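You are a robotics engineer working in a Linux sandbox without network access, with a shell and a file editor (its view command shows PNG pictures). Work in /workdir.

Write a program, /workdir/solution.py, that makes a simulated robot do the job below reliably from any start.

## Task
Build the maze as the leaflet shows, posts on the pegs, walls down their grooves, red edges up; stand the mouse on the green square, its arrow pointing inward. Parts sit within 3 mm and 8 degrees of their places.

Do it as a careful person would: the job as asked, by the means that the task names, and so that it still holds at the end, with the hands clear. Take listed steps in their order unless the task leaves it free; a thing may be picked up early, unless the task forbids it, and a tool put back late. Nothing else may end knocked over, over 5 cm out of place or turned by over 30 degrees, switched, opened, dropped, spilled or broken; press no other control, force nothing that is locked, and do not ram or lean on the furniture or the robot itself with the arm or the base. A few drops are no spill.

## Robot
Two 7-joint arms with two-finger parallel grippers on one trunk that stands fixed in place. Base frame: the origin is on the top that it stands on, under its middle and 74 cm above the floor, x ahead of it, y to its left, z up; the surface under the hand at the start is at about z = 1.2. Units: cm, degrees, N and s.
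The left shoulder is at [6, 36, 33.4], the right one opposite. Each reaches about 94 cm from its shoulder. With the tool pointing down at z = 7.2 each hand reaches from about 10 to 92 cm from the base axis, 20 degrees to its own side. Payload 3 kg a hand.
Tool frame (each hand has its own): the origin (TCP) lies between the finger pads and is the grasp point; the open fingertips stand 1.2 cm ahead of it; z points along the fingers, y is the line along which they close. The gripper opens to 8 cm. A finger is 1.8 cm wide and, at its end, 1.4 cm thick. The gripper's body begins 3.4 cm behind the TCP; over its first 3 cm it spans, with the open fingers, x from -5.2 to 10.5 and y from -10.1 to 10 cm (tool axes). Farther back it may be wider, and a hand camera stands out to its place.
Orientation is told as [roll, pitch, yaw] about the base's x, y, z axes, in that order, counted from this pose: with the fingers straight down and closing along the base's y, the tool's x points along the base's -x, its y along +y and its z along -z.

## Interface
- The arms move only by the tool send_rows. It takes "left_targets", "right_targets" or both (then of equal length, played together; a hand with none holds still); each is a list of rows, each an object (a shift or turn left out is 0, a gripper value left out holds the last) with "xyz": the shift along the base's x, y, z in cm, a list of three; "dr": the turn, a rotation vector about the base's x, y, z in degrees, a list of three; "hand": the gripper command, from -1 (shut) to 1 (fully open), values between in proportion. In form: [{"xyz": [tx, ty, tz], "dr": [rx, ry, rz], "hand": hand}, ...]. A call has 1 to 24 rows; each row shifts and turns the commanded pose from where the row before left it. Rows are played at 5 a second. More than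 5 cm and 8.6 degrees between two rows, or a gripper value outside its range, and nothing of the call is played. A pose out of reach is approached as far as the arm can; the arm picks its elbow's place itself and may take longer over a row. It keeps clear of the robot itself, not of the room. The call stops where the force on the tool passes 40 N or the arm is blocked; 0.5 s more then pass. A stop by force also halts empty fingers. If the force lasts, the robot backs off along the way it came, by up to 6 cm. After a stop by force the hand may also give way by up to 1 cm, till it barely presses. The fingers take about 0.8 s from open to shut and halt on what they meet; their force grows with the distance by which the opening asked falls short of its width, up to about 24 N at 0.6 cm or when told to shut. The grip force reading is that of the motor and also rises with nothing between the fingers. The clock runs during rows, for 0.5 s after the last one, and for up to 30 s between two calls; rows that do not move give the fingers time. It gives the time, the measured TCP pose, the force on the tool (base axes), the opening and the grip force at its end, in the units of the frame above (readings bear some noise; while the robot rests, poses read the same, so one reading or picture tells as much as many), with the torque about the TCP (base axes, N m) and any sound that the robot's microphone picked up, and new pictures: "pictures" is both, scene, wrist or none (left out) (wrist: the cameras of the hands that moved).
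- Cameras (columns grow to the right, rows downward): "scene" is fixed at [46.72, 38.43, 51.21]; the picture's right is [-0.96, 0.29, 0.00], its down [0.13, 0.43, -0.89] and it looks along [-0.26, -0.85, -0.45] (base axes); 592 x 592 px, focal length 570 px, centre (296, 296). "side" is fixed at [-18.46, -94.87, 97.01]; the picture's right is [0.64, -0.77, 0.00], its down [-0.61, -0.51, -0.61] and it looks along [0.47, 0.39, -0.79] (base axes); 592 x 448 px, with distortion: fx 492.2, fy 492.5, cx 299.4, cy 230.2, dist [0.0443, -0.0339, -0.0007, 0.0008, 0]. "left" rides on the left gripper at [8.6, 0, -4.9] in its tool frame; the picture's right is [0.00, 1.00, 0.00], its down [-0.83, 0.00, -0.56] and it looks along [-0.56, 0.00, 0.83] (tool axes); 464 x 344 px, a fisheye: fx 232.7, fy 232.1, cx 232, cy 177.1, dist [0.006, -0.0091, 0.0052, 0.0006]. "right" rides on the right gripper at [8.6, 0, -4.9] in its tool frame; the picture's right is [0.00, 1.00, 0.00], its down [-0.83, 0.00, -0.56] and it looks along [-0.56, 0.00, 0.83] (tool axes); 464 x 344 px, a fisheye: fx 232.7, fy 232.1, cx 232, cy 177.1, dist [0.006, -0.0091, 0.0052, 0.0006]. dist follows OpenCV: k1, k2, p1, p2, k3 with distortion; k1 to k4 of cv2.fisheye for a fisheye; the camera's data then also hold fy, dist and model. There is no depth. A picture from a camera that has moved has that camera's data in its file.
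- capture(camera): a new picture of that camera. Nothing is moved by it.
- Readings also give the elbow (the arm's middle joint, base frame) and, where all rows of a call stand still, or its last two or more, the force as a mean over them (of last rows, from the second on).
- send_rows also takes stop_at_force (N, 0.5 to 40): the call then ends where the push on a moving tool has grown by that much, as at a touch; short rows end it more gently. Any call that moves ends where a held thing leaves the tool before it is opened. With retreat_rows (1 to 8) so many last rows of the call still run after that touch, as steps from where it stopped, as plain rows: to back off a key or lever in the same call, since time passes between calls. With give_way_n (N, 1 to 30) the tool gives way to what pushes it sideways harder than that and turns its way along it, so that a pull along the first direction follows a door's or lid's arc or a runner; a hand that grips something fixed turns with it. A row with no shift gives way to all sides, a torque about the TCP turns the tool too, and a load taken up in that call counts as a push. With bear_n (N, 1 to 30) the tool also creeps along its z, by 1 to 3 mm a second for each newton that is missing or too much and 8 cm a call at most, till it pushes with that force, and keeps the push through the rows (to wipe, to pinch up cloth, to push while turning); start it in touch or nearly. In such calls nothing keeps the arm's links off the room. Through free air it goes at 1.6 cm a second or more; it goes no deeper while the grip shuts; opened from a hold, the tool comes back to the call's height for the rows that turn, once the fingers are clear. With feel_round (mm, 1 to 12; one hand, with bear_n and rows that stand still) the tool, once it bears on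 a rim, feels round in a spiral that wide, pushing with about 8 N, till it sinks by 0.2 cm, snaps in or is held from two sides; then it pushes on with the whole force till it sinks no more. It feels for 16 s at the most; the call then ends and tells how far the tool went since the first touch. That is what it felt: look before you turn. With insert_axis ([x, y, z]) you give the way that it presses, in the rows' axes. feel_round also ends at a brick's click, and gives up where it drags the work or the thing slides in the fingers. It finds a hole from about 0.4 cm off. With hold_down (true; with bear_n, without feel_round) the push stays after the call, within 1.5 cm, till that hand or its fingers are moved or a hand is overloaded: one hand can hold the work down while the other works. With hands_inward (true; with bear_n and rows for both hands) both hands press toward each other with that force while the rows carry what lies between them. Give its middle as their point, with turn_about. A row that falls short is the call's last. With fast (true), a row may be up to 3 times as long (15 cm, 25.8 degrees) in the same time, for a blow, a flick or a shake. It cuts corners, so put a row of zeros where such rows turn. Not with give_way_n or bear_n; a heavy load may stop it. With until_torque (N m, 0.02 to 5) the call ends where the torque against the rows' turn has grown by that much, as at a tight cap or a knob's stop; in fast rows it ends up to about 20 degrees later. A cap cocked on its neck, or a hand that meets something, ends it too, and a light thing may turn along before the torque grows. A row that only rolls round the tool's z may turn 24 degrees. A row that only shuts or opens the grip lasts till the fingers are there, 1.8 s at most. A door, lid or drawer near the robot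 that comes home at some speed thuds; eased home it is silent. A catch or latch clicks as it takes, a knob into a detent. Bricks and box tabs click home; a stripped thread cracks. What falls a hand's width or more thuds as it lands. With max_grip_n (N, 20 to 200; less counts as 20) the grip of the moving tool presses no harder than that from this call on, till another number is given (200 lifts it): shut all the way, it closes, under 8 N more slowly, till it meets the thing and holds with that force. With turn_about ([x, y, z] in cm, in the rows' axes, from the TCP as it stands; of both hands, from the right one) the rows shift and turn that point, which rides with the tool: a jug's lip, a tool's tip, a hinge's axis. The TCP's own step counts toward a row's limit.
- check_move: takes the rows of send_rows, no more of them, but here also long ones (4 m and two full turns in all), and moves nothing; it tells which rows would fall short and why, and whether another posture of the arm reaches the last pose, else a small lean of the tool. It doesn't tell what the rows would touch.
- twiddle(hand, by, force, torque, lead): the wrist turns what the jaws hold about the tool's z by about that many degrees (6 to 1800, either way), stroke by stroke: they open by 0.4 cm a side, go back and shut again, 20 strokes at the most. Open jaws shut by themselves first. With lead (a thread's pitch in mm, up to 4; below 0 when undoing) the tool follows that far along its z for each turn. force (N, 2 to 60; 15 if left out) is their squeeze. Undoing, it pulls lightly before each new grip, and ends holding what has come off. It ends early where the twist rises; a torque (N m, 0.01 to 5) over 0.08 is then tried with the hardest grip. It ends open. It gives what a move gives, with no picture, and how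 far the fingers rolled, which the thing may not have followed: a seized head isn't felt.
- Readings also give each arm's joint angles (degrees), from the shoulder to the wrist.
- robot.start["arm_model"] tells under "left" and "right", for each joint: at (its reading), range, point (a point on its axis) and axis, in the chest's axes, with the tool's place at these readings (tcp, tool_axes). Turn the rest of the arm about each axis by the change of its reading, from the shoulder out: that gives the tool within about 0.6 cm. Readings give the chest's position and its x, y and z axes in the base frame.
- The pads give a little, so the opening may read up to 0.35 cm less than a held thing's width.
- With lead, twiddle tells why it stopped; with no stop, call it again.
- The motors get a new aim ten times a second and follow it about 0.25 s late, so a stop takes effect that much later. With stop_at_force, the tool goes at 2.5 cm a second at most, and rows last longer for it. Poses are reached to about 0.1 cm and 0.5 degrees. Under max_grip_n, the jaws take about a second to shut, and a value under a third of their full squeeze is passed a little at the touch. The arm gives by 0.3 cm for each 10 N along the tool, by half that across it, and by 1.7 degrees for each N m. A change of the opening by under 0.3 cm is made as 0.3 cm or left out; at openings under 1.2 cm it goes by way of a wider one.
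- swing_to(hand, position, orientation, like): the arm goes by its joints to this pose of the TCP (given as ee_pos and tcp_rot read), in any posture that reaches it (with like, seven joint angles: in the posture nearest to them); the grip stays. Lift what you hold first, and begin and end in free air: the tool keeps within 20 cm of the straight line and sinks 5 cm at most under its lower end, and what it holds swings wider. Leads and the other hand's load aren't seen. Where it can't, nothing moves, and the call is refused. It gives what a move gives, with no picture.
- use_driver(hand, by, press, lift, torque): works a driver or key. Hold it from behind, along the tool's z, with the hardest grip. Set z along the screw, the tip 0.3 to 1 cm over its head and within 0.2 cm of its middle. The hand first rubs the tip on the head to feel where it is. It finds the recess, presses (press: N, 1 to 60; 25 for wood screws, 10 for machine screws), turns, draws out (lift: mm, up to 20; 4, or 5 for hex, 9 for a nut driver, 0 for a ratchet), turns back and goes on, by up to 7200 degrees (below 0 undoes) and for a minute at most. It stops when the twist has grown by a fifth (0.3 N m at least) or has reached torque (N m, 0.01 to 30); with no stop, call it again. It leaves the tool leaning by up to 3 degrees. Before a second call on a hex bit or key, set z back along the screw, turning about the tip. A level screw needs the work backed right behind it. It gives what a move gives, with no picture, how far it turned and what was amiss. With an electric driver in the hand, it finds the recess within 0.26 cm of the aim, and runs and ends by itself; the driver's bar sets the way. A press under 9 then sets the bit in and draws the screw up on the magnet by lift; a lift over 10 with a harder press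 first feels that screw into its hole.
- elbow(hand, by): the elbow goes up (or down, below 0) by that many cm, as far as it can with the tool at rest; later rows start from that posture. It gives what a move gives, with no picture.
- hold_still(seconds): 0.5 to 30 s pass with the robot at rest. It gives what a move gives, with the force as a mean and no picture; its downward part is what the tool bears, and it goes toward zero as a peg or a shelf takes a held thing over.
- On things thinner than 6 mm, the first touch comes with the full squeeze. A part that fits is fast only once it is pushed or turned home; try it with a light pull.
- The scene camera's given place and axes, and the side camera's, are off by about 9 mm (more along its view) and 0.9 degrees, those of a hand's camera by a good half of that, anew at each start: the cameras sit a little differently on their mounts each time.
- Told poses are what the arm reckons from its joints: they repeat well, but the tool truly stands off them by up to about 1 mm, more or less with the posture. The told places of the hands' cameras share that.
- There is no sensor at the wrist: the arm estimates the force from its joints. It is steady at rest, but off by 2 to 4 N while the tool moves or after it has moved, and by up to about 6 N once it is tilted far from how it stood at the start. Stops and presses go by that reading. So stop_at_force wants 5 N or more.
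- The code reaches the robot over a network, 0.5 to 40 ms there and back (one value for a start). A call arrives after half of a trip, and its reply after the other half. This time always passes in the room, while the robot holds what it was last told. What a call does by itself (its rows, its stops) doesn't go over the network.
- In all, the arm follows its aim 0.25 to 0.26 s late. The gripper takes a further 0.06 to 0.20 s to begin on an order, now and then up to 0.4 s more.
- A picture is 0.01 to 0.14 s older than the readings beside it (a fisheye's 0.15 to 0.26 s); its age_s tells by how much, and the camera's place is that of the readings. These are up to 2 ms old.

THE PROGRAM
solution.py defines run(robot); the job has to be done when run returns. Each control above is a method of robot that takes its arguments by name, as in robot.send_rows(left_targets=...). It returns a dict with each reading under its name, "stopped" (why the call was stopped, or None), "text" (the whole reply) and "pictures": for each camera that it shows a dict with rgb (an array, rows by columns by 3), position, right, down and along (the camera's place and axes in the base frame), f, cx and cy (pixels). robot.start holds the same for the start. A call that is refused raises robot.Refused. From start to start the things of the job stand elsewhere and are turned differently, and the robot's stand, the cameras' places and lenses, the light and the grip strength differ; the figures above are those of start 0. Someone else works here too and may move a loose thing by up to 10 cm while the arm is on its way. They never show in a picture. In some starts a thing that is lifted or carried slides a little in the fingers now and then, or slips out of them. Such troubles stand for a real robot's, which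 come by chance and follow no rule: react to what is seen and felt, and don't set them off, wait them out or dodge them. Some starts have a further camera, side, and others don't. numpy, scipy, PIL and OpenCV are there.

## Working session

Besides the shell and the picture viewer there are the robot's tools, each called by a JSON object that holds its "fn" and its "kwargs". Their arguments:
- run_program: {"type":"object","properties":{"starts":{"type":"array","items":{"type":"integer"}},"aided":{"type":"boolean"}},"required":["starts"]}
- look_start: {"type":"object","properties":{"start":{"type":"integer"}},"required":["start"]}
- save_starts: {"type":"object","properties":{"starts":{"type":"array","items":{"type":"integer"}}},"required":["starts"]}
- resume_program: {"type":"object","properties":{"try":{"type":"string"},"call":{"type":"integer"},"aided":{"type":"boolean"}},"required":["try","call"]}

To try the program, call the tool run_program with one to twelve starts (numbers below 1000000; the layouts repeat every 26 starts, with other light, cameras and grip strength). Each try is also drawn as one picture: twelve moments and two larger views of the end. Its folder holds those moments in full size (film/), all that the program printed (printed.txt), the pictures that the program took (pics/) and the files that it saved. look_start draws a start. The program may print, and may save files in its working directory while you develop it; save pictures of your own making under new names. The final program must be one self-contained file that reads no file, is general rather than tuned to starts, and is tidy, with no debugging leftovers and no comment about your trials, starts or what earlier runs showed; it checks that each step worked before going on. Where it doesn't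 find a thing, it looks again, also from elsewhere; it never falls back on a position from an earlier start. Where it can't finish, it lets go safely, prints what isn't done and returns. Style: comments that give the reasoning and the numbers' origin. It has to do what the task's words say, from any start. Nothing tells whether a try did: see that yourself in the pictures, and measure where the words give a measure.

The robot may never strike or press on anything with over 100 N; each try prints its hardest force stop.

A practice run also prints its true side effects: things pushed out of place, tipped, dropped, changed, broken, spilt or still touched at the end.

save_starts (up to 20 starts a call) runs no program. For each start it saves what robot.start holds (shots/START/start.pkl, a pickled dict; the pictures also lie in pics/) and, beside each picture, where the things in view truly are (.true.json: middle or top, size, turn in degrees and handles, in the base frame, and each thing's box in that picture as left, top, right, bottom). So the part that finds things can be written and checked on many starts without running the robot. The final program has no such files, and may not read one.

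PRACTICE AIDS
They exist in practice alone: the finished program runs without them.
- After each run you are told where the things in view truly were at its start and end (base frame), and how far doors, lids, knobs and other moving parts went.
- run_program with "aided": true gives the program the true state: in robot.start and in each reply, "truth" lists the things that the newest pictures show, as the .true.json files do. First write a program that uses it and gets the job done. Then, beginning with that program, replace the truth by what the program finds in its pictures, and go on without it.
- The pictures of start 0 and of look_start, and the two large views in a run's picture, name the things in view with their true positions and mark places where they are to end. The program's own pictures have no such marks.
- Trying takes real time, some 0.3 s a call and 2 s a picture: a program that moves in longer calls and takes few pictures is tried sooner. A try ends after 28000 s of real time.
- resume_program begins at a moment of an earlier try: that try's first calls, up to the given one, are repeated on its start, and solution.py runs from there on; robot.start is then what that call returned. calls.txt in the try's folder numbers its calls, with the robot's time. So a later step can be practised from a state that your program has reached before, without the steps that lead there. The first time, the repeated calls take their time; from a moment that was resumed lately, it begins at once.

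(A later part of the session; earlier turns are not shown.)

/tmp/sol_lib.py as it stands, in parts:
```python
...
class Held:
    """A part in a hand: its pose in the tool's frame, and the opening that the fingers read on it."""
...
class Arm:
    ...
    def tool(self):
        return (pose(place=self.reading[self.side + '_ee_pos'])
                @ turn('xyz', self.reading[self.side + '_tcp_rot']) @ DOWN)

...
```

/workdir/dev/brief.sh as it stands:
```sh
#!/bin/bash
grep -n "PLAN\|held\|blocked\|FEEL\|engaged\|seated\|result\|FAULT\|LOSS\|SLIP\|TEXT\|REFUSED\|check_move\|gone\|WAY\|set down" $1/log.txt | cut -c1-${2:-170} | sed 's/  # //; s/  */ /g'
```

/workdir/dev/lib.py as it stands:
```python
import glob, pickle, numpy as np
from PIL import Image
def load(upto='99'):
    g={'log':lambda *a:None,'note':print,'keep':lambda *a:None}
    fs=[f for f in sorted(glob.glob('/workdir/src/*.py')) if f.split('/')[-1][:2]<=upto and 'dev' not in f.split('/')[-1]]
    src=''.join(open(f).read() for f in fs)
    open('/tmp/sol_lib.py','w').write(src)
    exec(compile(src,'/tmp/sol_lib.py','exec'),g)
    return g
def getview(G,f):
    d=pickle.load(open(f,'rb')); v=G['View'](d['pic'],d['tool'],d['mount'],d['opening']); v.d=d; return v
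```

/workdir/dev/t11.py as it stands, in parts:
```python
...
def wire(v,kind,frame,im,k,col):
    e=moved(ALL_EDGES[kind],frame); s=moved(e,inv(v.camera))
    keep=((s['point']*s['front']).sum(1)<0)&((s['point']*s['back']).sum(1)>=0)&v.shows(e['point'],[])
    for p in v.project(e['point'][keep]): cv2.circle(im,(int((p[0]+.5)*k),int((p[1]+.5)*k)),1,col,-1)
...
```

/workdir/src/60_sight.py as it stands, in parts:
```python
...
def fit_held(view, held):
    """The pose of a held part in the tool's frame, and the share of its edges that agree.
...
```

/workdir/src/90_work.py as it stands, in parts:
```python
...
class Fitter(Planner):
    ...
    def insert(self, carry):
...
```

```bash
cd /workdir; sed -i 's/ | sed/ | grep -v "STOP stopped in row 1 (right hand): it sank" | sed/' dev/brief.sh; dev/brief.sh runs/013_start3 | tail -n +148; grep -h "it sank\|feel" runs/013_start*/log.txt | sed 's/.*STOP//' | sed 's/[0-9.]\+/N/g' | sort | uniq -c; dev/brief.sh runs/013_start4 130 | head -120
```

```text
787:held [-0.01 -0. 0. -0.03 0.03 -0.04] 1.0 1.0 
795:blocked [0.115 0.081 3.264]
797:FEEL [0.145 0.001 0.084] t: 733.0 | left_ee_pos: [20.38, 75.34, 49.64] | left_tcp_rot: [-0.2, 0.1, 24.8] | left_wrist_force: [-0.6, 0.2, -1.1] | left_mean force: 
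799:held [ 0.01 0. -0.01 0.02 -0.03 -0.06] 0.43 0.43 
800:engaged? [ 0.01 -0.15 0.08 0.11 -0.05 0.28]
802:seated [ 0.143 -0.004 0.076]
807:result ('wall', (3, 0), (4, 0)) [ 0.03 0.03 0.06 -0.06 0.25 0.29] 0.79
808:PLAN ('mouse', (0.5, 0.5)) right mouse [ 21.1 -67. ] (-1.5, 90, -10, 0, 0) 1.77 direct short 0.0 [ 26.8 -24.2]
819:REFUSED swing right [-124.0, 4.0, 58.0, 160.0, -2.0, 27.0, -164.0] [-67.0, -0.0, 45.0, 159.0, -79.0, -1.0, -37.0] [ 45. -42.8 13.5] [-19. 9. 92.]
820:REFUSED swing right [-124.0, 4.0, 58.0, 160.0, -2.0, 27.0, -164.0] [-71.0, -0.0, 48.0, 159.0, -81.0, -1.0, -36.0] [ 45. -42.5 13.4] [-19. 9. 92.]
822:REFUSED swing right [-74.0, 13.0, 56.0, 150.0, -69.0, 7.0, -48.0] [-32.0, 4.0, 45.0, 161.0, -154.0, -16.0, 77.0] [ 25.3 -24.2 9.9] [ -0. -10. 90.]
824:REFUSED swing right [-50.0, 17.0, 57.0, 145.0, -104.0, -4.0, 12.0] [-36.0, 5.0, 50.0, 160.0, -156.0, -16.0, 80.0] [ 25.3 -24.2 9.9] [ -0. -10. 90.]
828:held [ 0.01 -0. -0.03 -0.06 0.01 0.02] 0.72 0.72 
832:held [ 0. 0. -0. 0.07 -0. 0.02] 0.81 0.81 
838:seated [ 0.054 0.013 -0.001]
843:result ('mouse', (0.5, 0.5)) [-0.06 0.1 -0.1 0.42 0.07 -0.03] 0.92
     28  stopped in row N (right hand): it sank and bears again, or is held from two sides; the commanded pose is now the measured one
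130:PLAN ('post', (3, 1)) right post [24.6 12.4] (0, 0, 24, 0, 0) 1.29 direct short 0.0 [ 31.6 -28.1]
143: 67.4 r SLIPPED [35.7, -0.52, 13.31] [-6.8, 15.0, 48.3] F[0.1, 0.1, 2.0] w0.0 g19.8 j[39, 12, 12, 133, -11, 50, 11] STOP st
144:LOSS a post slipped out of the fingers [ 36.2 -0.4 10.6 -2.2 -11.2 50.4]
153:gone wall [38.2 10.1]
335:gone post [ 20.4 -27.2]
471:PLAN ('post', (3, 1)) right post [ 36.4 -62.5] (0, 0, 24, 0, 0) 1.31 direct short 0.0 [ 31.6 -28.1]
489:held [-0.08 0.1 -0.04 -0.09 0.13 0.04] 0.97 0.97 
493:held [-0.01 -0. 0.01 -0.04 0.1 0.02] 0.97 0.97 
501:blocked [ 0.05 -0.034 2.214]
502: 260.8 r rows [31.71, -28.19, 4.06] [0.2, 24.0, 0.2] F[-1.4, 1.2, 1.2] w1.58 g28.5 j[28, 9, -11, 162, 16, 33, 1] STOP stopp
503:FEEL [-0.22 -0.024 0.004] t: 260.8 | left_ee_pos: [20.39, 75.4, 49.71] | left_tcp_rot: [-0.2, 0.1, 24.9] | left_wrist_fo
505:held [ 0.01 -0. -0. -0.06 -0.01 0.02] 1.0 1.0 
506:engaged? [-0.22 -0.02 0. 0.02 0.2 0.18]
508:seated [-0.203 -0.015 0.004]
513:result ('post', (3, 1)) [-0.03 0.02 0.09 -0.05 0.19 0.2 ] 1.0
536:gone post [ 20.6 -27.2]
668:PLAN ('post', (2, 1)) right post [21.2 23. ] (0, 0, -10, 0, 0) 0.95 direct short 0.0 [ 31.6 -18.5]
682:held [-0.05 0.1 0.02 -0.02 -0.05 0.01] 0.88 0.88 
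686:held [-0.01 0. 0. 0.04 -0.11 -0.03] 1.0 1.0 
691:blocked [-0.025 0.018 2.205]
692: 371.1 r rows [31.49, -18.6, 3.98] [-0.2, -9.8, -179.8] F[1.3, 0.1, 2.3] w1.58 g29.9 j[35, 10, 2, 164, 23, 15, -166] STOP s
693:FEEL [-0.055 -0.292 -0.025] t: 371.1 | left_ee_pos: [20.38, 75.35, 49.69] | left_tcp_rot: [-0.2, 0.1, 24.9] | left_wrist_f
695:held [ 0.01 0.01 0. 0.08 -0.15 -0.03] 0.9 0.9 
696:engaged? [ 0.07 0.3 -0.02 -0.02 -0.12 0.11]
698:seated [-0.06 -0.304 -0.011]
703:result ('post', (2, 1)) [-0.01 -0.02 0.06 0.02 0.55 0.58] 1.0
725:gone post [ 20.5 -27.2]
848:PLAN ('post', (3, 2)) right post [ 27. -58.5] (0, 0, 12, 0, 0) 0.96 direct short 0.0 [ 41.2 -28.1]
864:held [-0. 0.1 0.05 -0.08 0.21 0.01] 0.72 0.72 
868:held [-0.01 -0. 0.01 -0.06 0.27 0. ] 0.95 0.95 
876:blocked [ 0.006 -0.072 2.114]
877: 482.6 r rows [41.29, -28.19, 3.94] [0.2, 12.3, 0.0] F[0.4, -0.3, 2.2] w1.58 g29.1 j[32, 15, -16, 153, 18, 25, -2] STOP sto
878:FEEL [ 0.156 0.098 -0.046] t: 482.6 | left_ee_pos: [20.38, 75.34, 49.7] | left_tcp_rot: [-0.2, 0.1, 24.9] | left_wrist_fo
880:held [-0.03 -0. 0.04 -0.04 0.05 -0.05] 1.0 1.0 
881:engaged? [ 0.09 0.1 -0.01 -0.04 0.89 -0.12]
883:seated [ 0.129 0.098 -0.012]
888:result ('post', (3, 2)) [0. 0.05 0.06 0.03 0.17 0.34] 1.0
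917:gone post [ 20.5 -27.2]
1026:PLAN ('post', (1, 1)) right post [ 29.6 -54.2] (0, 0, 12, 0, 0) 1.05 direct short 0.0 [31.6 -8.9]
1042:held [ 0. 0.1 0.07 -0.06 0.27 -0.03] 1.0 1.0 
1046:held [-0.02 -0. 0.01 -0.04 0.13 -0.04] 1.0 1.0 
1052:held [-0.01 0. 0. -0.04 0.06 -0.04] 1.0 1.0 
1053:engaged? [-0.05 -0. 1.74 -0.02 0.07 0.22]
1056:seated [-0.068 -0.013 0.03 ]
1061:result ('post', (1, 1)) [-0.06 0.01 0.13 -0.01 0.21 0.42] 1.0
1089:gone post [ 20.7 -27.2]
1197:PLAN ('post', (2, 2)) right post [15.5 24.6] (0, 0, -10, 0, 0) 1.59 direct short 0.0 [ 41.2 -18.5]
1199:REFUSED swing right [52.0, 38.0, -1.0, 92.0, 46.0, 30.0, 105.0] [49.0, 34.0, 30.0, 118.0, -21.0, 26.0, -29.0] [15.5 24.6 
1200:REFUSED swing right [52.0, 38.0, -1.0, 92.0, 46.0, 30.0, 105.0] [46.0, 35.0, 33.0, 118.0, -25.0, 27.0, -26.0] [15.5 24.6 
1202:REFUSED swing right [56.0, 29.0, 9.0, 109.0, 14.0, 27.0, 36.0] [55.0, 32.0, 24.0, 119.0, -13.0, 25.0, -34.0] [15.5 24.6 
1204:REFUSED swing right [43.0, 43.0, 28.0, 100.0, -23.0, 25.0, 6.0] [40.0, 38.0, 39.0, 117.0, -33.0, 29.0, -21.0] [15.5 24.6 
1206:REFUSED swing right [45.0, 38.0, 29.0, 93.0, -17.0, 35.0, -12.0] [38.0, 39.0, 41.0, 117.0, -36.0, 30.0, -19.0] [15.5 24.6
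1208:REFUSED swing right [54.0, 30.0, 12.0, 114.0, -6.0, 41.0, -38.0] [65.0, 30.0, 15.0, 119.0, -2.0, 24.0, -42.0] [15.5 24.6 
1209:FAULT no clear way for the right arm
1241:gone post [ 20.4 -27.2]
1347:PLAN ('post', (2, 2)) left post [15.5 24.6] (0, 0, -10, 0, 0) 5.29 direct short 0.0 [ 41.2 -18.5]
1369:REFUSED swing left [8.0, 23.0, 57.0, 131.0, 64.0, 27.0, 26.0] [-16.0, 16.0, 81.0, 167.0, 143.0, -26.0, 42.0] [15.5 24.6 
1370:REFUSED swing left [8.0, 23.0, 57.0, 131.0, 64.0, 27.0, 26.0] [-14.0, 14.0, 77.0, 166.0, 147.0, -25.0, 37.0] [15.5 24.6 
1372:REFUSED swing left [5.0, 24.0, 68.0, 138.0, 116.0, 4.0, 26.0] [-11.0, 13.0, 73.0, 165.0, 151.0, -24.0, 32.0] [15.5 24.6 
1374:REFUSED swing left [4.0, 26.0, 72.0, 141.0, 145.0, -10.0, 22.0] [-7.0, 11.0, 68.0, 165.0, 155.0, -23.0, 27.0] [15.5 24.6 
1376:REFUSED swing left [5.0, 14.0, 64.0, 138.0, 146.0, -8.0, 27.0] [-2.0, 10.0, 62.0, 164.0, 159.0, -23.0, 22.0] [15.5 24.6 
1378:REFUSED swing left [9.0, 8.0, 55.0, 136.0, 152.0, -7.0, 21.0] [4.0, 8.0, 54.0, 164.0, 162.0, -22.0, 17.0] [15.5 24.6 9.3
1379:FAULT no clear way for the left arm
1411:gone post [ 20.5 -27.3]
1516:PLAN ('post', (2, 2)) right post [15.5 24.6] (0, 0, -10, 0, 0) 5.59 direct short 0.0 [ 41.2 -18.5]
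1518:REFUSED swing right [52.0, 38.0, -0.0, 92.0, 46.0, 30.0, 105.0] [48.0, 34.0, 31.0, 118.0, -22.0, 26.0, -28.0] [15.5 24.6 
1519:REFUSED swing right [52.0, 38.0, -0.0, 92.0, 46.0, 30.0, 105.0] [52.0, 33.0, 28.0, 118.0, -18.0, 26.0, -31.0] [15.5 24.6 
1521:REFUSED swing right [43.0, 47.0, 21.0, 92.0, -4.0, 26.0, 39.0] [43.0, 37.0, 37.0, 118.0, -30.0, 28.0, -23.0] [15.5 24.6 
1523:REFUSED swing right [53.0, 33.0, 18.0, 109.0, -10.0, 25.0, 2.0] [58.0, 32.0, 22.0, 119.0, -10.0, 25.0, -36.0] [15.5 24.6 
1525:REFUSED swing right [54.0, 27.0, 9.0, 122.0, -6.0, 35.0, -29.0] [61.0, 31.0, 19.0, 119.0, -6.0, 24.0, -39.0] [15.5 24.6 
1527:REFUSED swing right [49.0, 31.0, 22.0, 104.0, -11.0, 41.0, -28.0] [35.0, 41.0, 45.0, 116.0, -41.0, 31.0, -16.0] [15.5 24.
1528:FAULT no clear way for the right arm
1560:gone post [ 20.7 -27.2]
1665:PLAN ('post', (2, 2)) left post [15.5 24.6] (0, 0, -10, 0, 0) 8.49 direct short 0.0 [ 41.2 -18.5]
1671:REFUSED swing left [-57.0, -18.0, 69.0, 155.0, -107.0, 4.0, -55.0] [-57.0, -18.0, 97.0, 166.0, -144.0, -25.0, -55.0] [15.
1672:REFUSED swing left [-57.0, -18.0, 69.0, 155.0, -107.0, 4.0, -55.0] [-59.0, -16.0, 100.0, 166.0, -148.0, -25.0, -50.0] [15
1674:REFUSED swing left [-52.0, -8.0, 88.0, 151.0, -117.0, -9.0, -58.0] [-61.0, -15.0, 103.0, 165.0, -152.0, -24.0, -45.0] [15
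1676:REFUSED swing left [-51.0, -3.0, 100.0, 147.0, -127.0, -15.0, -53.0] [-64.0, -13.0, 107.0, 165.0, -155.0, -23.0, -40.0] [
1678:REFUSED swing left [-53.0, -11.0, 98.0, 141.0, -126.0, -12.0, -54.0] [-67.0, -11.0, 112.0, 164.0, -159.0, -23.0, -35.0] [
1680:REFUSED swing left [-21.0, -3.0, 71.0, 138.0, 23.0, -10.0, -15.0] [-4.0, 10.0, 64.0, 164.0, 157.0, -23.0, 24.0] [15.5 24.
1681:FAULT no clear way for the left arm
1713:gone post [ 20.5 -27.3]
1818:PLAN ('post', (2, 2)) right post [15.5 24.6] (0, 0, -10, 0, 0) 9.59 direct short 0.0 [ 41.2 -18.5]
1820:REFUSED swing right [52.0, 38.0, -1.0, 92.0, 46.0, 30.0, 105.0] [49.0, 34.0, 30.0, 118.0, -21.0, 26.0, -29.0] [15.5 24.6 
1821:REFUSED swing right [52.0, 38.0, -1.0, 92.0, 46.0, 30.0, 105.0] [46.0, 35.0, 33.0, 118.0, -25.0, 27.0, -26.0] [15.5 24.6 
1823:REFUSED swing right [56.0, 29.0, 9.0, 109.0, 13.0, 27.0, 37.0] [55.0, 32.0, 24.0, 119.0, -13.0, 25.0, -34.0] [15.5 24.6 
1825:REFUSED swing right [43.0, 43.0, 28.0, 100.0, -24.0, 25.0, 6.0] [40.0, 38.0, 39.0, 117.0, -33.0, 29.0, -21.0] [15.5 24.6 
1827:REFUSED swing right [43.0, 37.0, 13.0, 110.0, -6.0, 16.0, -7.0] [61.0, 31.0, 19.0, 119.0, -6.0, 24.0, -39.0] [15.5 24.6 
1829:REFUSED swing right [59.0, 30.0, 8.0, 99.0, 9.0, 28.0, -30.0] [65.0, 30.0, 15.0, 119.0, -2.0, 24.0, -42.0] [15.5 24.6 9.
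1830:FAULT no clear way for the right arm
1860:gone post [ 20.4 -27.3]
1965:PLAN ('post', (2, 2)) left post [15.5 24.6] (0, 0, -10, 0, 0) 12.49 direct short 0.0 [ 41.2 -18.5]
1971:REFUSED swing left [-56.0, -18.0, 69.0, 156.0, -107.0, 4.0, -54.0] [-57.0, -18.0, 97.0, 166.0, -144.0, -25.0, -55.0] [15.
1972:REFUSED swing left [-56.0, -18.0, 69.0, 156.0, -107.0, 4.0, -54.0] [-59.0, -16.0, 100.0, 166.0, -148.0, -25.0, -50.0] [15
1974:REFUSED swing left [-53.0, -8.0, 89.0, 151.0, -117.0, -9.0, -58.0] [-61.0, -15.0, 103.0, 165.0, -152.0, -24.0, -45.0] [15
1976:REFUSED swing left [-50.0, -3.0, 98.0, 148.0, -125.0, -16.0, -55.0] [-64.0, -13.0, 107.0, 165.0, -155.0, -23.0, -40.0] [1
1978:REFUSED swing left [-52.0, -10.0, 97.0, 142.0, -123.0, -12.0, -58.0] [-67.0, -11.0, 112.0, 164.0, -159.0, -23.0, -35.0] [
1980:REFUSED swing left [-22.0, -3.0, 71.0, 139.0, 14.0, -10.0, -8.0] [-7.0, 11.0, 68.0, 165.0, 155.0, -23.0, 27.0] [15.5 24.6
1981:FAULT no clear way for the left arm
2013:gone post [ 20.6 -27.2]
2119:PLAN ('post', (2, 2)) right post [15.5 24.6] (0, 0, -10, 0, 0) 13.59 direct short 0.0 [ 41.2 -18.5]
2121:REFUSED swing right [56.0, 38.0, -6.0, 92.0, 50.0, 32.0, 103.0] [53.0, 33.0, 27.0, 119.0, -16.0, 25.0, -32.0] [15.5 24.6 
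2122:REFUSED swing right [56.0, 38.0, -6.0, 92.0, 50.0, 32.0, 103.0] [49.0, 34.0, 30.0, 118.0, -21.0, 26.0, -29.0] [15.5 24.6 
2124:REFUSED swing right [60.0, 28.0, 4.0, 109.0, 18.0, 27.0, 34.0] [59.0, 31.0, 21.0, 119.0, -9.0, 25.0, -37.0] [15.5 24.6 9
2126:REFUSED swing right [47.0, 42.0, 24.0, 101.0, -19.0, 24.0, 3.0] [44.0, 36.0, 36.0, 118.0, -28.0, 27.0, -24.0] [15.5 24.6 
2128:REFUSED swing right [47.0, 36.0, 9.0, 110.0, -2.0, 16.0, -10.0] [65.0, 30.0, 15.0, 119.0, -2.0, 24.0, -42.0] [15.5 24.6 
2130:REFUSED swing right [47.0, 34.0, 20.0, 98.0, -6.0, 31.0, -20.0] [38.0, 39.0, 41.0, 117.0, -36.0, 30.0, -19.0] [15.5 24.6 
2131:FAULT no clear way for the right arm
2163:gone post [ 20.5 -27.3]
2268:PLAN ('post', (2, 2)) left post [15.5 24.6] (0, 0, -10, 0, 0) 16.49 direct short 0.0 [ 41.2 -18.5]
2274:REFUSED swing left [-57.0, -18.0, 70.0, 155.0, -107.0, 4.0, -54.0] [-57.0, -18.0, 97.0, 166.0, -144.0, -25.0, -55.0] [15.
2275:REFUSED swing left [-57.0, -18.0, 70.0, 155.0, -107.0, 4.0, -54.0] [-59.0, -16.0, 100.0, 166.0, -148.0, -25.0, -50.0] [15
2277:REFUSED swing left [-51.0, -9.0, 87.0, 151.0, -115.0, -9.0, -60.0] [-61.0, -15.0, 103.0, 165.0, -152.0, -24.0, -45.0] [15
2279:REFUSED swing left [-52.0, -3.0, 100.0, 147.0, -127.0, -16.0, -53.0] [-64.0, -13.0, 107.0, 165.0, -155.0, -23.0, -40.0] [
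2281:REFUSED swing left [-54.0, -10.0, 99.0, 141.0, -125.0, -12.0, -55.0] [-67.0, -11.0, 112.0, 164.0, -159.0, -23.0, -35.0] [
2283:REFUSED swing left [-26.0, -3.0, 77.0, 137.0, 25.0, -10.0, -17.0] [-7.0, 11.0, 68.0, 165.0, 155.0, -23.0, 27.0] [15.5 24.
2284:FAULT no clear way for the left arm
2307:gone post [ 20.5 -27.3]
2422:PLAN ('post', (2, 2)) left post [ 20.5 -27. ] (0, 0, -10, 0, 0) 2.55 direct short 0.0 [ 41.2 -18.5]
2572:FAULT a post is no longer where it stood
```

View /workdir/runs/013_start4/film.png

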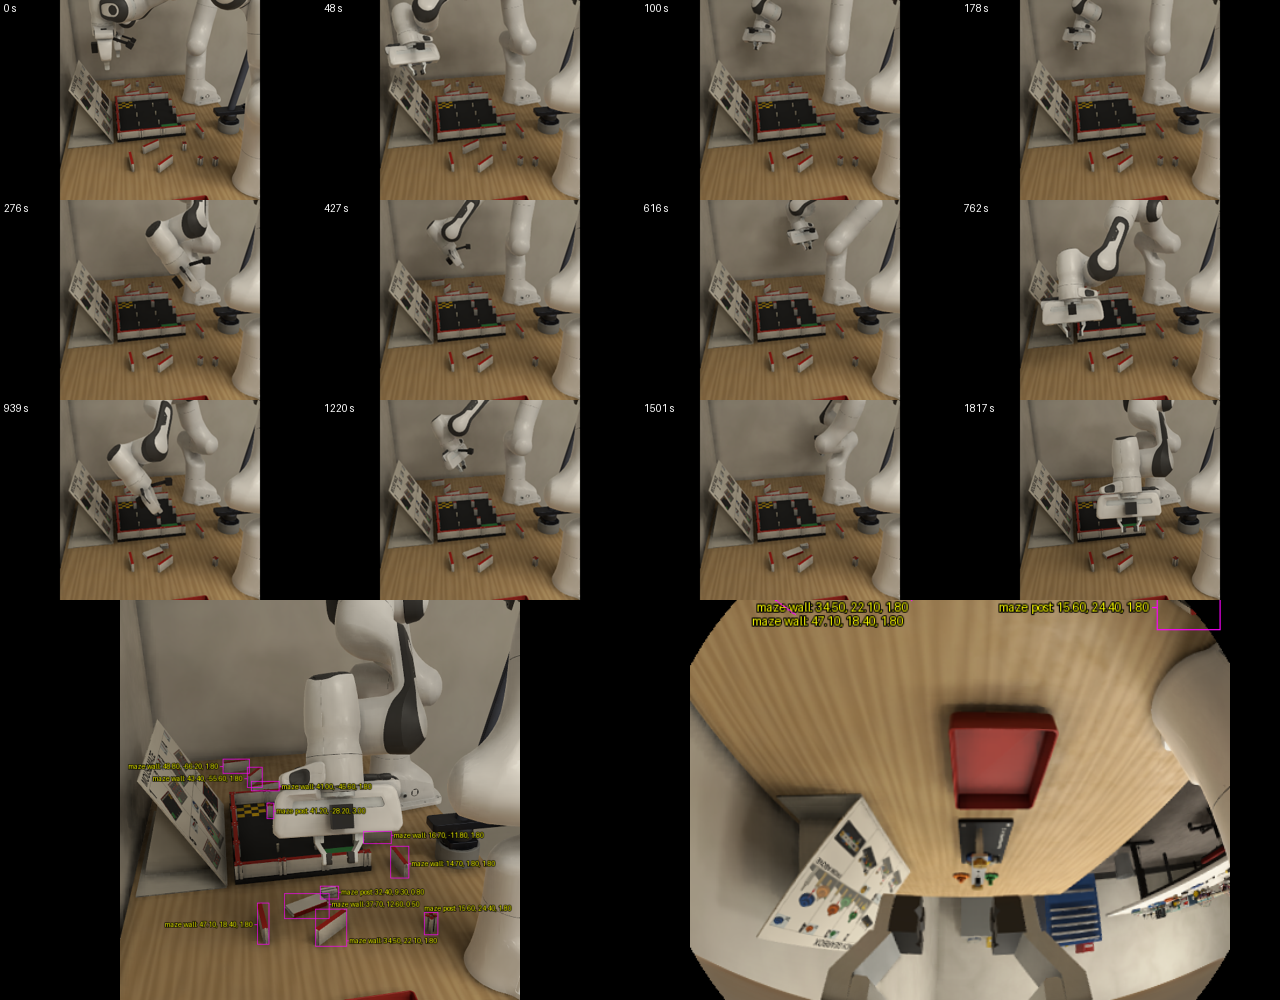

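```bash
cd /workdir; dev/brief.sh runs/013_start21 130 | grep -v "gone post\|held.*[0-9] $" | cut -c1-150 | head -90; grep -n "SLIPPED" -B6 -A3 runs/013_start4/log.txt | cut -c1-330
```

```text
93:PLAN ('post', (1, 1)) right post [45.6 -9.3] (0, 0, 24, 0, 0) 1.37 direct short 0.0 [ 31.7 -39. ]
120:blocked [0.058 0.013 2.215]
121: 76.2 r rows [31.62, -38.96, 4.07] [-0.3, 23.8, -0.1] F[0.3, 1.1, 0.6] w1.56 g39.9 j[-14, 8, 7, 164, -7, 32, 1] STOP stoppe
122:FEEL [-0.212 0.003 0.045] t: 76.2 | left_ee_pos: [20.39, 75.35, 49.67] | left_tcp_rot: [0.3, -0.1, 24.9] | left_wrist_fo
125:engaged? [-0.21 -0.01 0.04 -0.35 0.2 0.07]
127:seated [-0.202 0.003 0.038]
132:result ('post', (1, 1)) [-0.02 0.01 0.06 -0.02 0.2 -0.31] 1.0
133:PLAN ('post', (2, 1)) right post [ 23.3 -80.8] (0, 0, 24, 0, 0) 1.22 direct short 0.0 [ 31.7 -48.6]
162:blocked [ 0.056 -0.079 2.088]
163: 113.1 r rows [31.72, -48.57, 3.95] [0.2, 24.0, 0.1] F[1.5, 1.5, 2.0] w1.56 g40.1 j[-22, 11, -2, 160, -16, 33, -8] STOP sto
164:FEEL [-0.004 -0.199 -0.062] t: 113.1 | left_ee_pos: [20.39, 75.34, 49.67] | left_tcp_rot: [0.3, -0.1, 24.9] | left_wrist_f
167:engaged? [-0.02 -0.2 -0.05 0.01 0.19 -0.02]
169:seated [ 0.004 -0.2 -0.051]
174:result ('post', (2, 1)) [-0.05 0.04 0.06 -0.05 0.17 -0.42] 1.0
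175:PLAN ('post', (3, 1)) right post [ 22.6 -74.9] (0, 0, 0, 0, 0) 0.68 direct short 0.0 [ 31.7 -58.2]
190:held [ 0.06 -0. -1.17 0.01 0.13 0.02] 0.85 0.27 SLID
202:blocked [0.048 0.089 1.93 ]
203: 153.5 r rows [31.72, -58.19, 5.19] [-0.5, 1.3, 0.0] F[-0.2, 2.1, 1.3] w1.54 g40.5 j[-39, 9, -2, 165, -8, 7, -34] STOP stop
204:FEEL [ 0.198 0.069 -0. ] t: 153.5 | left_ee_pos: [20.39, 75.34, 49.67] | left_tcp_rot: [0.3, -0.1, 24.9] | left_wrist_f
207:engaged? [ 0.1 0.05 -0. -0.37 1.44 0.07]
209:seated [ 0.187 0.072 -0.003]
214:result ('post', (3, 1)) [-0.06 -0.02 0.05 -0.05 0.14 0.3 ] 1.0
215:PLAN ('post', (1, 2)) right post [ 32.4 -20.4] (0, 0, 12, 0, 0) 1.02 direct short 0.0 [ 41.3 -39. ]
241:blocked [-0.007 -0.021 2.085]
242: 187.6 r rows [41.19, -39.0, 3.94] [0.1, 11.4, 0.1] F[1.2, 2.3, 2.5] w1.56 g40.0 j[-14, 14, 8, 156, -8, 22, 1] STOP stopped
243:FEEL [-0.037 -0.011 0.005] t: 187.6 | left_ee_pos: [20.38, 75.34, 49.66] | left_tcp_rot: [0.3, -0.1, 24.9] | left_wrist_f
246:engaged? [-0.04 -0.01 0.03 0.08 -0.17 0.02]
248:seated [-0.041 -0.013 0.028]
253:result ('post', (1, 2)) [-0.06 0.01 0.03 -0.01 0.2 0.14] 1.0
254:PLAN ('post', (2, 2)) right post [ 22.4 -16.1] (0, 0, 24, 0, 0) 1.39 direct short 0.0 [ 41.3 -48.6]
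278:blocked [-0.068 -0.007 2.117]
279: 217.9 r rows [41.25, -48.59, 4.03] [0.3, 23.8, -0.3] F[0.6, 1.4, 1.1] w1.56 g39.9 j[-19, 19, 1, 144, -11, 41, -8] STOP sto
280:FEEL [-0.238 0.033 0.017] t: 217.9 | left_ee_pos: [20.38, 75.34, 49.66] | left_tcp_rot: [0.3, -0.1, 24.9] | left_wrist_f
283:engaged? [-0.24 0.03 0.02 0.03 0.29 -0.35]
285:seated [-0.231 0.032 0.013]
290:result ('post', (2, 2)) [-0.03 0.02 0.02 -0.05 0.23 -0.33] 1.0
291:PLAN ('post', (3, 2)) right post [ 6.3 -61.1] (0, 0, 0, 0, 0) 1.46 direct short 0.0 [ 41.3 -58.2]
302:REFUSED swing right [28.0, -21.0, -104.0, 158.0, 127.0, -27.0, -95.0] [44.0, 21.0, -69.0, 150.0, 43.0, 29.0, -153.0] [ 41.
303:REFUSED swing right [28.0, -21.0, -104.0, 158.0, 127.0, -27.0, -95.0] [42.0, 18.0, -67.0, 151.0, 39.0, 27.0, -150.0] [ 41.
304:REFUSED swing right [28.0, -21.0, -104.0, 158.0, 127.0, -27.0, -95.0] [43.0, 10.0, -84.0, 143.0, 99.0, 4.0, -131.0] [ 37.2
305:REFUSED swing right [28.0, -21.0, -104.0, 158.0, 127.0, -27.0, -95.0] [37.0, 5.0, -80.0, 144.0, 89.0, -0.0, -125.0] [ 36.1
307:REFUSED swing right [34.0, -5.0, -87.0, 139.0, 92.0, 8.0, -125.0] [32.0, 13.0, -59.0, 152.0, 28.0, 24.0, -142.0] [ 41.3 -5
323:engaged? [-0.09 -0.01 1.72 -0.15 0. -0.1 ]
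326:seated [-0.004 -0.117 0.024]
331:result ('post', (3, 2)) [-0.04 0.03 0.07 -0.08 0.29 0.16] 1.0
332:PLAN ('wall', (2, 1), (2, 2)) right wall [ 53.8 -81.3] (0, 0, -10, 0, 0) 0.76 direct short 0.0 [ 36.5 -48.6]
344: 273.9 r SLIPPED [39.81, -55.22, 12.05] [-0.6, -10.1, 170.1] F[1.2, 0.3, -0.9] w0.0 g31.2 j[-8, 2, -21, 152, -3, 36, -196] 
345:LOSS a wall slipped out of the fingers [ 3.98e+01 -5.52e+01 9.30e+00 1.00e-01 -9.00e-01 1.70e+02]
637:PLAN ('wall', (2, 1), (2, 2)) right wall [ 40.3 -84.4] (0, 0, 0, 0, 0) 0.77 direct short 0.0 [ 36.5 -48.6]
662:engaged? [-0.04 0. 3.14 -0.15 -0.12 0.01]
665:seated [-0.003 0.038 -0.021]
670:result ('wall', (2, 1), (2, 2)) [ 0. -0.03 -0.12 0.01 1.04 -0.06] 0.97
803:PLAN ('wall', (2, 2), (3, 2)) right wall [ 33.7 -73. ] (0, 0, 0, 0, 0) 0.41 direct short 0.0 [ 41.3 -53.4]
831:engaged? [-0.01 0.07 3.13 0.17 0.32 -0.26]
834:seated [0.013 0.019 1.054]
839:result ('wall', (2, 2), (3, 2)) [ 0. -0.01 0.44 0.11 0.03 0.13] 0.5
967:PLAN ('wall', (3, 2), (3, 3)) right wall [ 35.3 -15.4] (0, 0, 0, 0, 0) 0.48 direct short 0.0 [ 46.1 -58.2]
993:blocked [0.06 0.076 3.664]
994: 697.4 r rows [46.02, -58.19, 5.05] [-0.3, 1.8, -0.4] F[0.7, 0.9, 3.0] w0.96 g39.5 j[-35, 20, 5, 143, -9, 18, -22] STOP sto
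995:FEEL [-0.28 -0.004 1.044] t: 697.4 | left_ee_pos: [20.38, 75.38, 49.61] | left_tcp_rot: [0.3, -0.1, 24.9] | left_wrist_f
998:engaged? [-0.35 -0.03 1.04 -0.49 1.71 -0.49]
1001:seated [-0.222 -0.02 1.031]
1006:result ('wall', (3, 2), (3, 3)) [ 0. -0.09 0.45 0.21 0.09 0.31] 0.74
1125:PLAN ('wall', (1, 0), (1, 1)) left wall [ 17.4 -20.6] (-1.8, 0, 0, 0, 0) 2.59 direct short 0.0 [ 26.8 -39.1]
1157:REFUSED swing left [41.0, 42.0, 21.0, 83.0, -11.0, 54.0, -36.0] [56.0, 66.0, 33.0, 55.0, -33.0, 67.0, -95.0] [ 28.6 -39.1
1158:REFUSED swing left [41.0, 42.0, 21.0, 83.0, -11.0, 54.0, -36.0] [60.0, 64.0, 24.0, 55.0, -24.0, 65.0, -98.0] [ 28.6 -39.1
1159:REFUSED swing left [41.0, 42.0, 21.0, 83.0, -11.0, 54.0, -36.0] [50.0, 66.0, 40.0, 58.0, -22.0, 64.0, -68.0] [ 26.4 -40.1
1160:REFUSED swing left [41.0, 42.0, 21.0, 83.0, -11.0, 54.0, -36.0] [60.0, 60.0, 18.0, 59.0, 1.0, 59.0, -75.0] [ 28.4 -40.1 
1162:REFUSED swing left [48.0, 58.0, 39.0, 52.0, -27.0, 74.0, -67.0] [44.0, 81.0, 70.0, 52.0, -70.0, 80.0, -87.0] [ 28.6 -39.1
1163:FAULT no clear way for the left arm
1164:REFUSED swing left [48.0, 58.0, 39.0, 52.0, -27.0, 74.0, -67.0] [59.0, 18.0, -10.0, 137.0, 7.0, 26.0, 89.0] [39.1 -1.9 9
1170:set down [ 0.021 -0.068 0.026]
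1290:PLAN ('wall', (1, 0), (1, 1)) left wall [40.3 -0.9] (0, 0, 0, 0, 0) 2.0 direct short 0.0 [ 26.8 -39.1]
1304:REFUSED swing left [-8.0, 14.0, 80.0, 94.0, 8.0, 56.0, -19.0] [52.0, 68.0, 44.0, 57.0, -43.0, 69.0, -90.0] [ 26.8 -39.1 
1305:REFUSED swing left [-8.0, 14.0, 80.0, 94.0, 8.0, 56.0, -19.0] [56.0, 65.0, 34.0, 58.0, -33.0, 66.0, -93.0] [ 26.8 -39.1 
1307:REFUSED swing left [32.0, 46.0, 56.0, 66.0, 1.0, 60.0, -63.0] [60.0, 62.0, 25.0, 58.0, -25.0, 64.0, -96.0] [ 26.8 -39.1 
1309:REFUSED swing left [44.0, 64.0, 39.0, 48.0, -20.0, 59.0, -83.0] [66.0, 60.0, 14.0, 59.0, -14.0, 62.0, -100.0] [ 26.8 -39.
1310:FAULT no clear way for the left arm
1316:set down [ 0.089 -0.044 -0.003]
1438:PLAN ('wall', (1, 0), (1, 1)) right wall [36.4 -0.5] (0, 0, 24, 0, 0) 2.25 direct short 0.0 [ 26.8 -39.1]
1462:blocked [0.074 0.058 3.608]
1463: 1092.2 r rows [26.73, -38.87, 6.93] [0.5, 20.5, -1.4] F[0.0, 0.7, 3.4] w0.94 g40.1 j[55, -15, -74, 174, -34, 36, 17] STOP
1464:FEEL [-0.156 -0.052 2.918] t: 1092.2 | left_ee_pos: [20.36, 75.37, 49.69] | left_tcp_rot: [0.2, -0.1, 24.9] | left_wrist
1466:held [ 0.31 -0.01 0.04 -0.11 -6.05 0.02] 0.82 0.5 SLID
1467:engaged? [ 0.31 -0.06 2.99 0.15 -9.49 -1.62]
1481:engaged? [ 0.02 0.04 3.13 -0.18 -0.23 -0.17]
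1484:seated [-0.007 0.02 0.097]
1489:result ('wall', (1, 0), (1, 1)) [ 0.04 0.03 -0.15 -0.05 0.64 -0.2 ] 0.97
1595:PLAN ('wall', (1, 1), (1, 2)) right wall [ 54. -73.1] (-1.8, 0, -10, 0, 0) 1.4 direct short 0.0 [ 36.4 -39. ]
1622:engaged? [-0.02 -0.12 3.04 0.11 0.11 -0.21]
137-  #   seen post [24.57 12.44] 84.5 0.96
138-  # again [ 0.    0.   -0.    0.   -0.   -0.01] 0.96
139-    61.4 r rows [24.65, 12.39, 6.01] [0.0, 23.9, 84.4] F[0.6, 1.5, 1.2] w2.64 g0.2 j[50, 34, 22, 114, -21, 60, 0] 
140-    63.4 r rows [24.56, 12.53, 2.81] [-0.1, 23.9, 84.4] F[0.4, 2.0, 1.3] w2.64 g0.0 j[51, 38, 20, 112, -22, 57, 2] 
141-    64.5 r rows [24.56, 12.54, 2.81] [0.0, 24.4, 84.4] F[0.7, 0.9, 1.6] w1.58 g28.8 j[51, 39, 20, 112, -22, 58, 2] 
142-    66.0 r rows [24.51, 12.48, 9.28] [0.0, 24.3, 84.5] F[1.0, 0.2, -1.5] w1.58 g28.6 j[49, 31, 23, 114, -19, 63, -1] 
143:    67.4 r SLIPPED [35.7, -0.52, 13.31] [-6.8, 15.0, 48.3] F[0.1, 0.1, 2.0] w0.0 g19.8 j[39, 12, 12, 133, -11, 50, 11] STOP stopped (right hand): the held thing left the tool; the commanded pose is now the measured one
144-  # LOSS a post slipped out of the fingers [ 36.2  -0.4  10.6  -2.2 -11.2  50.4]
145-  # view v013 cpu 8
146-    70.5 r swing(0) [40.12, 1.67, 21.18] [0.2, 34.2, 29.9] F[0.1, 0.2, 1.8] w0.0 g19.8 j[32, 22, 14, 106, 4, 86, 15] 
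```

```bash
cd /workdir; dev/brief.sh runs/013_start12 200 | grep -v "gone post\|held.*[0-9] $" | cut -c1-200 | tail -45
```

```text
508:seated [-0.176 -0.03 2.4 ]
513:result ('wall', (3, 2), (3, 3)) [-0. 0.04 -0.15 -0.06 0.2 -0.79] 0.88
514:PLAN ('wall', (3, 1), (4, 1)) right wall [ 15. -63.] (0, 0, 24, 0, 0) 1.93 direct short 0.0 [ 31.7 -43. ]
541:blocked [ 0.014 -0.021 3.633]
543:FEEL [-0.126 -0.171 0.023] t: 457.9 | left_ee_pos: [20.37, 75.29, 49.62] | left_tcp_rot: [0.0, 0.2, 24.9] | left_wrist_force: [-2.1, 0.8, -1.5] | left_mean force: [-2.07, 0.82, -1.52] | left_
546:engaged? [ 0.25 -0.1 0.03 0.38 -0.66 0.35]
548:seated [-0.114 -0.231 0.03 ]
553:result ('wall', (3, 1), (4, 1)) [-0.03 -0.01 -0.12 -0.06 0.2 0.41] 0.94
554:PLAN ('wall', (1, 0), (1, 1)) right wall [ 9.2 12. ] (0, 0, 24, 0, 0) 1.64 direct short 0.0 [ 26.9 -19. ]
579:engaged? [ 0.07 0.04 3.1 -0.3 0.07 -0.1 ]
582:seated [ 0.037 0.052 -0.113]
587:result ('wall', (1, 0), (1, 1)) [-0.07 -0.04 -0.09 0.06 0.11 -0.18] 0.88
588:PLAN ('wall', (1, 1), (1, 2)) right wall [ 58.5 -54.3] (-1.8, 0, -10, 0, 0) 1.4 direct short 0.0 [ 36.5 -19. ]
615:engaged? [ 0.01 -0.01 3.14 -0.25 -0.15 -0.16]
618:seated [-0.003 -0.01 0.043]
623:result ('wall', (1, 1), (1, 2)) [ 0.05 0.05 -0.06 -0.06 0.68 0.02] 0.85
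624:PLAN ('wall', (2, 0), (3, 0)) right wall [53.1 2.6] (np.float64(1.8), 0, 0, 0, -9) 1.25 relay [44.5 19.3]
639:set down [ 0.071 0.076 -0.11 ]
642:PLAN ('wall', (2, 0), (3, 0)) right wall [44.5 19.3] (3.9, 0, 60, 0, 0) 6.71 direct short 2.0 [ 22.1 -33.4]
660:held [-0.33 0.04 -0.37 -0.33 3.56 0.47] 0.7 0.6 SLID
668:engaged? [ 0.09 -0.05 3.11 -0.12 -0.14 -0.12]
670:seated [0.045 0.087 3.114]
675:result ('wall', (2, 0), (3, 0)) [ 0.01 -0.15 -0.01 0.23 -0.02 4.21] 0.44
676:PLAN ('wall', (3, 0), (4, 0)) right wall [12.8 1.2] (3, 0, 36, 0, 0) 5.73 direct short 1.4 [ 22.1 -43. ]
701:blocked [-0.036 -0.067 3.525]
703:FEEL [-0.036 -0.107 0.855] t: 626.2 | left_ee_pos: [20.36, 75.3, 49.62] | left_tcp_rot: [0.0, 0.2, 24.9] | left_wrist_force: [-2.4, 1.1, -1.5] | left_mean force: [-1.62, 1.12, -0.13] | left_f
706:engaged? [ 0.12 -0.09 0.85 -0.71 -0.25 0.63]
707:seated [-0.024 -0.107 0.866]
712:result ('wall', (3, 0), (4, 0)) [ 0.08 0.04 -0.05 -0.09 0.17 0.11] 0.91
713:PLAN ('wall', (1, 0), (2, 0)) right wall [ 15.8 -54. ] (0, 0, -10, 0, 0) 3.66 direct short 0.0 [ 22.1 -23.8]
740:engaged? [-0.05 0.02 3.13 -0.26 0.11 0.16]
743:seated [0.028 0.044 0.037]
748:result ('wall', (1, 0), (2, 0)) [ 0.13 0.01 -0.1 -0.1 0.31 0.17] 0.97
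749:PLAN ('mouse', (0.5, 0.5)) right mouse [ 28.9 -68.9] (-1.5, 270, 0, 0, 0) 1.19 direct short 0.0 [ 26.9 -14.2]
760:REFUSED swing right [-41.0, 8.0, -12.0, 156.0, 5.0, 16.0, -53.0] [-33.0, -2.0, 25.0, 150.0, 77.0, -16.0, -22.0] [ 50. -56.2 23.6] [ 23. -31. -74.]
762:REFUSED swing right [-7.0, 8.0, 13.0, 150.0, 70.0, -11.0, -18.0] [12.0, 16.0, 44.0, 145.0, 153.0, -25.0, -11.0] [ 25.4 -14.2 9.8] [ 0. 0. -90.]
763:REFUSED swing right [-7.0, 8.0, 13.0, 150.0, 70.0, -11.0, -18.0] [-5.0, 1.0, 50.0, 150.0, 74.0, 8.0, 36.0] [43. -7.1 17.4] [ 24. 16. -60.]
764:REFUSED swing right [-7.0, 8.0, 13.0, 150.0, 70.0, -11.0, -18.0] [-7.0, -3.0, 52.0, 149.0, 78.0, 11.0, 33.0] [42.7 -5.8 19.2] [ 26. 17. -58.]
765:REFUSED swing right [-7.0, 8.0, 13.0, 150.0, 70.0, -11.0, -18.0] [-8.0, -20.0, 45.0, 144.0, 86.0, 24.0, 30.0] [48.5 -5.2 34. ] [ 44. 21. -55.]
766:REFUSED swing right [-7.0, 8.0, 13.0, 150.0, 70.0, -11.0, -18.0] [-8.0, -30.0, 47.0, 143.0, 91.0, 33.0, 28.0] [45. -1. 39.] [ 50. 21. -46.]
767:FAULT no clear way for the right arm
773:set down [-0.035 -0.059 0.059]
776:PLAN ('mouse', (0.5, 0.5)) right mouse [ 20.4 -76.6] (-1.5, 90, 12, 0, 0) 1.74 direct short 0.0 [ 26.9 -14.2]
802:seated [-0.014 -0.091 0.09 ]
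807:result ('mouse', (0.5, 0.5)) [ 0.04 -0.05 -0.01 0.6 0.06 0.14] 0.9
```

```bash
cd /workdir; python -c "
import json;d=json.load(open('shots/4/pics/000_scene.true.json'));print({k:(v if k!='things' else v[:2]+v[-1:]) for k,v in d.items()})"; sed -n 655,676p runs/013_start12/log.txt | cut -c1-330; sed -n 575,600p runs/013_start3/log.txt | cut -c1-300
```

```text
{'time_s': 0.0, 'things': [{'name': 'maze post', 'centre': [26.9, -58.7, 1.8], 'size': [1.6, 1.6, 3.6], 'yaw': -43.0, 'tilt': 0, 'foot_top_z': [0.0, 3.6], 'box': [269, 241, 280, 258]}, {'name': 'maze post', 'centre': [24.6, 12.3, 1.8], 'size': [1.6, 1.6, 3.6], 'yaw': 84.0, 'tilt': 0, 'foot_top_z': [0.0, 3.6], 'box': [361, 418, 375, 447]}, {'name': 'robot mouse', 'centre': [57.9, -44.4, 1.1], 'size': [4.6, 5.7, 2.1], 'yaw': 101.0, 'tilt': 0, 'foot_top_z': [0.0, 2.1]}]}
  # view v080 cpu 52
  # held [-0.01 -0.03  0.01 -0.29  0.    0.38] 0.6 0.6 
  # sight board 0.88 [-0.007 -0.016 -0.016  0.078 -0.044 -0.088]
    581.4 r rows [22.14, -29.55, 8.99] [1.2, 60.0, 90.8] F[-2.7, 1.6, 2.7] w0.93 g34.1 j[44, 7, 7, 165, -36, 67, -5] 
  # view v081 cpu 53
  # held [-0.33  0.04 -0.37 -0.33  3.56  0.47] 0.7 0.6 SLID
  # sight board 0.89 [ 0.011 -0.029 -0.018  0.077 -0.057 -0.084]
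  # target [ 22.226 -29.403   4.794]
    583.4 r rows [22.4, -29.41, 8.7] [1.0, 56.7, 90.1] F[-2.3, 1.0, 1.5] w0.93 g33.8 j[44, 5, 7, 166, -36, 64, -6] 
    584.1 r rows [22.41, -29.41, 8.7] [1.7, 56.3, 90.2] F[-1.4, -0.6, 3.5] w0.93 g33.9 j[43, 5, 7, 166, -36, 64, -7] 
    585.8 r rows [22.5, -29.33, 7.92] [1.7, 56.3, 90.1] F[-2.6, 3.3, 4.9] w0.93 g34.0 j[43, 7, 6, 166, -36, 62, -6] 
  # view v082 cpu 53
  # held [ 0.   -0.02  0.01 -0.32  0.05  0.22] 0.83 0.83 
  # engaged? [ 0.09 -0.05  3.11 -0.12 -0.14 -0.12]
    588.3 r rows [22.49, -29.32, 7.9] [1.7, 56.4, 90.1] F[-3.4, 1.1, 4.8] w0.93 g33.6 j[43, 7, 6, 166, -36, 62, -6] STOP stopped in row 4 (right hand): the force on the tool changed by as much as was asked; the commanded pose now lies on the row's line, as far along as the tool got
  # seated [0.045 0.087 3.114]
    589.3 r rows [22.51, -29.45, 7.88] [1.7, 56.4, 90.1] F[-1.6, 1.0, 4.4] w1.63 g0.1 j[43, 7, 6, 166, -37, 62, -6] 
    590.6 r rows [22.43, -29.47, 13.34] [1.7, 56.1, 90.3] F[-5.4, -1.1, 2.3] w1.63 g0.0 j[44, -8, 8, 169, -31, 71, -14] 
  # view v083 cpu 53
  # sight board 0.83 [ 0.007  0.043  0.006  0.075 -0.065 -0.023]
  # result ('wall', (2, 0), (3, 0)) [ 0.01 -0.15 -0.01  0.23 -0.02  4.21] 0.44
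  # PLAN ('wall', (3, 0), (4, 0)) right wall [12.8  1.2] (3, 0, 36, 0, 0) 5.73 direct short 1.4 [ 22.1 -43. ]
  # again [-0.  0.  0.  0. -0. -0.] 1.0
    470.6 r rows [10.33, -76.22, 6.24] [-0.1, 60.3, -132.1] F[-1.3, -2.4, 3.7] w2.05 g0.0 j[-78, 37, -20, 118, 38, 89, 8] 
    472.5 r rows [10.36, -76.16, 3.07] [-0.1, 60.2, -132.2] F[-2.1, -2.4, 4.0] w2.05 g0.1 j[-79, 42, -19, 116, 40, 87, 6] 
    473.4 r rows [10.35, -76.15, 3.07] [0.0, 59.7, -132.1] F[-1.7, -3.0, 3.7] w0.91 g37.3 j[-79, 41, -19, 116, 40, 86, 6] 
    474.9 r rows [10.37, -76.17, 9.51] [-0.1, 59.7, -132.1] F[-0.8, -2.0, 2.2] w0.91 g36.3 j[-77, 32, -21, 119, 37, 90, 10] 
    476.6 r swing(1) [28.15, -46.76, 14.69] [11.6, 58.5, -23.3] F[-0.6, -0.8, -1.2] w0.91 g36.8 j[-44, 9, 13, 144, 4, 86, -2] 
    478.5 r swing(5) [21.98, -29.94, 10.67] [0.2, 59.9, 90.3] F[-1.6, 2.0, -3.5] w0.91 g37.4 j[1, 3, 51, 167, -36, 70, -6] 
  # view v074 cpu 33
  # held [-0.19  0.06 -0.01 -0.    0.59 -0.15] 0.82 0.75 SLID
  # sight board 0.9 [ 0.087  0.074 -0.016  0.084 -0.059  0.041]
    480.5 r rows [21.89, -29.65, 9.04] [-0.5, 59.4, 89.9] F[-2.3, 3.3, -2.0] w0.91 g37.0 j[-3, 10, 53, 166, -42, 71, 1] 
  # view v075 cpu 33
  # held [-0.11  0.    0.09 -0.04  9.27 -0.26] 0.82 0.79 SLID
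  # sight board 0.85 [ 0.074  0.048 -0.053  0.074 -0.059  0.013]
  # target [ 21.95  -30.128   4.754]
  # check_move: right hand would fall short: row 1 (row 1: the arm would meet the robot's body; short by 1.2 cm and 5.0 degrees; no clear posture reaches the last pose from here; it does with the tool turned by [-15.0, 0.0, 0.0] degrees about the base axes) [-3.0, 10.0, 53.0, 166.0, -42.0, 71.0, 1.0
  # FAULT the hand cannot come down to ('wall', (1, 0), (2, 0))
    482.7 r rows [21.86, -29.67, 11.33] [-0.6, 59.4, 89.9] F[-0.9, 2.2, -2.6] w0.91 g36.6 j[-3, -1, 57, 168, -33, 69, -8] 
    485.3 r swing(1) [34.56, -9.36, 16.36] [-4.4, 42.0, 39.0] F[-2.6, 1.2, -2.8] w0.91 g36.7 j[-2, 20, 47, 126, -13, 83, 14] 
    487.2 r swing(0) [44.0, 9.35, 10.12] [0.1, 50.1, 0.5] F[-0.8, 0.1, -2.4] w0.91 g36.3 j[12, 57, 39, 82, 2, 86, 46] 
  # view v076 cpu 34
  # held [-0.12 -0.02 -0.43  0.04 -4.15 -0.02] 0.85 0.77 SLID
    491.1 r rows [44.38, 9.3, 4.72] [-0.4, 54.3, 0.2] F[-1.8, 1.3, -2.9] w0.91 g37.1 j[14, 66, 36, 74, 2, 89, 44] 
    493.7 r rows [44.48, 9.36, 3.71] [-0.3, 54.7, 0.3] F[-2.3, 0.4, -2.2] w0.91 g37.2 j[15, 68, 36, 73, 1, 89, 43] STOP stopped in row 9 (right hand): the force on the tool changed by as much as was asked; the commanded pose now lies on the row's line, as far along as the tool got
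  # set down [ 0.069  0.012 -0.043]
    494.6 r rows [44.44, 9.28, 3.72] [-0.3, 54.7, 0.3] F[-1.6, 0.9, -3.2] w1.63 g0.0 j[15, 68, 36, 73, 1, 89, 43] 
```

```bash
cd /workdir; grep -h REFUSED runs/013_start*/log.txt | wc -l; grep -i -h "refus" runs/013_start12/calls.txt | head -5; tail -3 runs/013_start12/calls.txt | cut -c1-400; grep -n "view v" runs/013_start12/log.txt | awk -F: '$1>655 && $1<680'; grep -n "view v" runs/013_start3/log.txt | awk -F: '$1>575 && $1<600'
```

```text
104
572 726.5 s capture
573 728.9 s swing_to
574 731.0 s swing_to
659:  # view v081 cpu 53
666:  # view v082 cpu 53
673:  # view v083 cpu 53
679:  # view v084 cpu 54
582:  # view v074 cpu 33
586:  # view v075 cpu 33
595:  # view v076 cpu 34
```

```bash
cd /workdir; cat > dev/t12.py <<'E'
import sys; sys.path.insert(0,'dev')
from t11 import *
G=load('70'); globals().update(G); G['note']=print
ims=[]
for f in sys.argv[1:]:
    v=getview(G,f); im=cv2.resize(v.rgb,None,fx=2.5,fy=2.5,interpolation=cv2.INTER_CUBIC)
    if v.d['held']:
        kind,held=v.d['held']; fr,s=fit_held(v,Held(kind,held,1))
        wire(v,kind,v.tool@held,im,2.5,(0,0,255)); wire(v,kind,v.tool@fr,im,2.5,(0,255,0))
    ims.append(im[:,400:760])
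Image.fromarray(np.hstack(ims)).save('/tmp/m.png')
E
python dev/t12.py runs/013_start12/v08[0-3].pkl runs/013_start3/v07[5].pkl
```

```text
held [-0.01 -0.03  0.01 -0.29  0.    0.38] 0.6 0.6 
held [-0.33  0.04 -0.37 -0.33  3.56  0.47] 0.7 0.6 SLID
held [ 0.   -0.02  0.01 -0.32  0.05  0.22] 0.83 0.83 
held [-0.11  0.    0.09 -0.04  9.27 -0.26] 0.82 0.79 SLID
```

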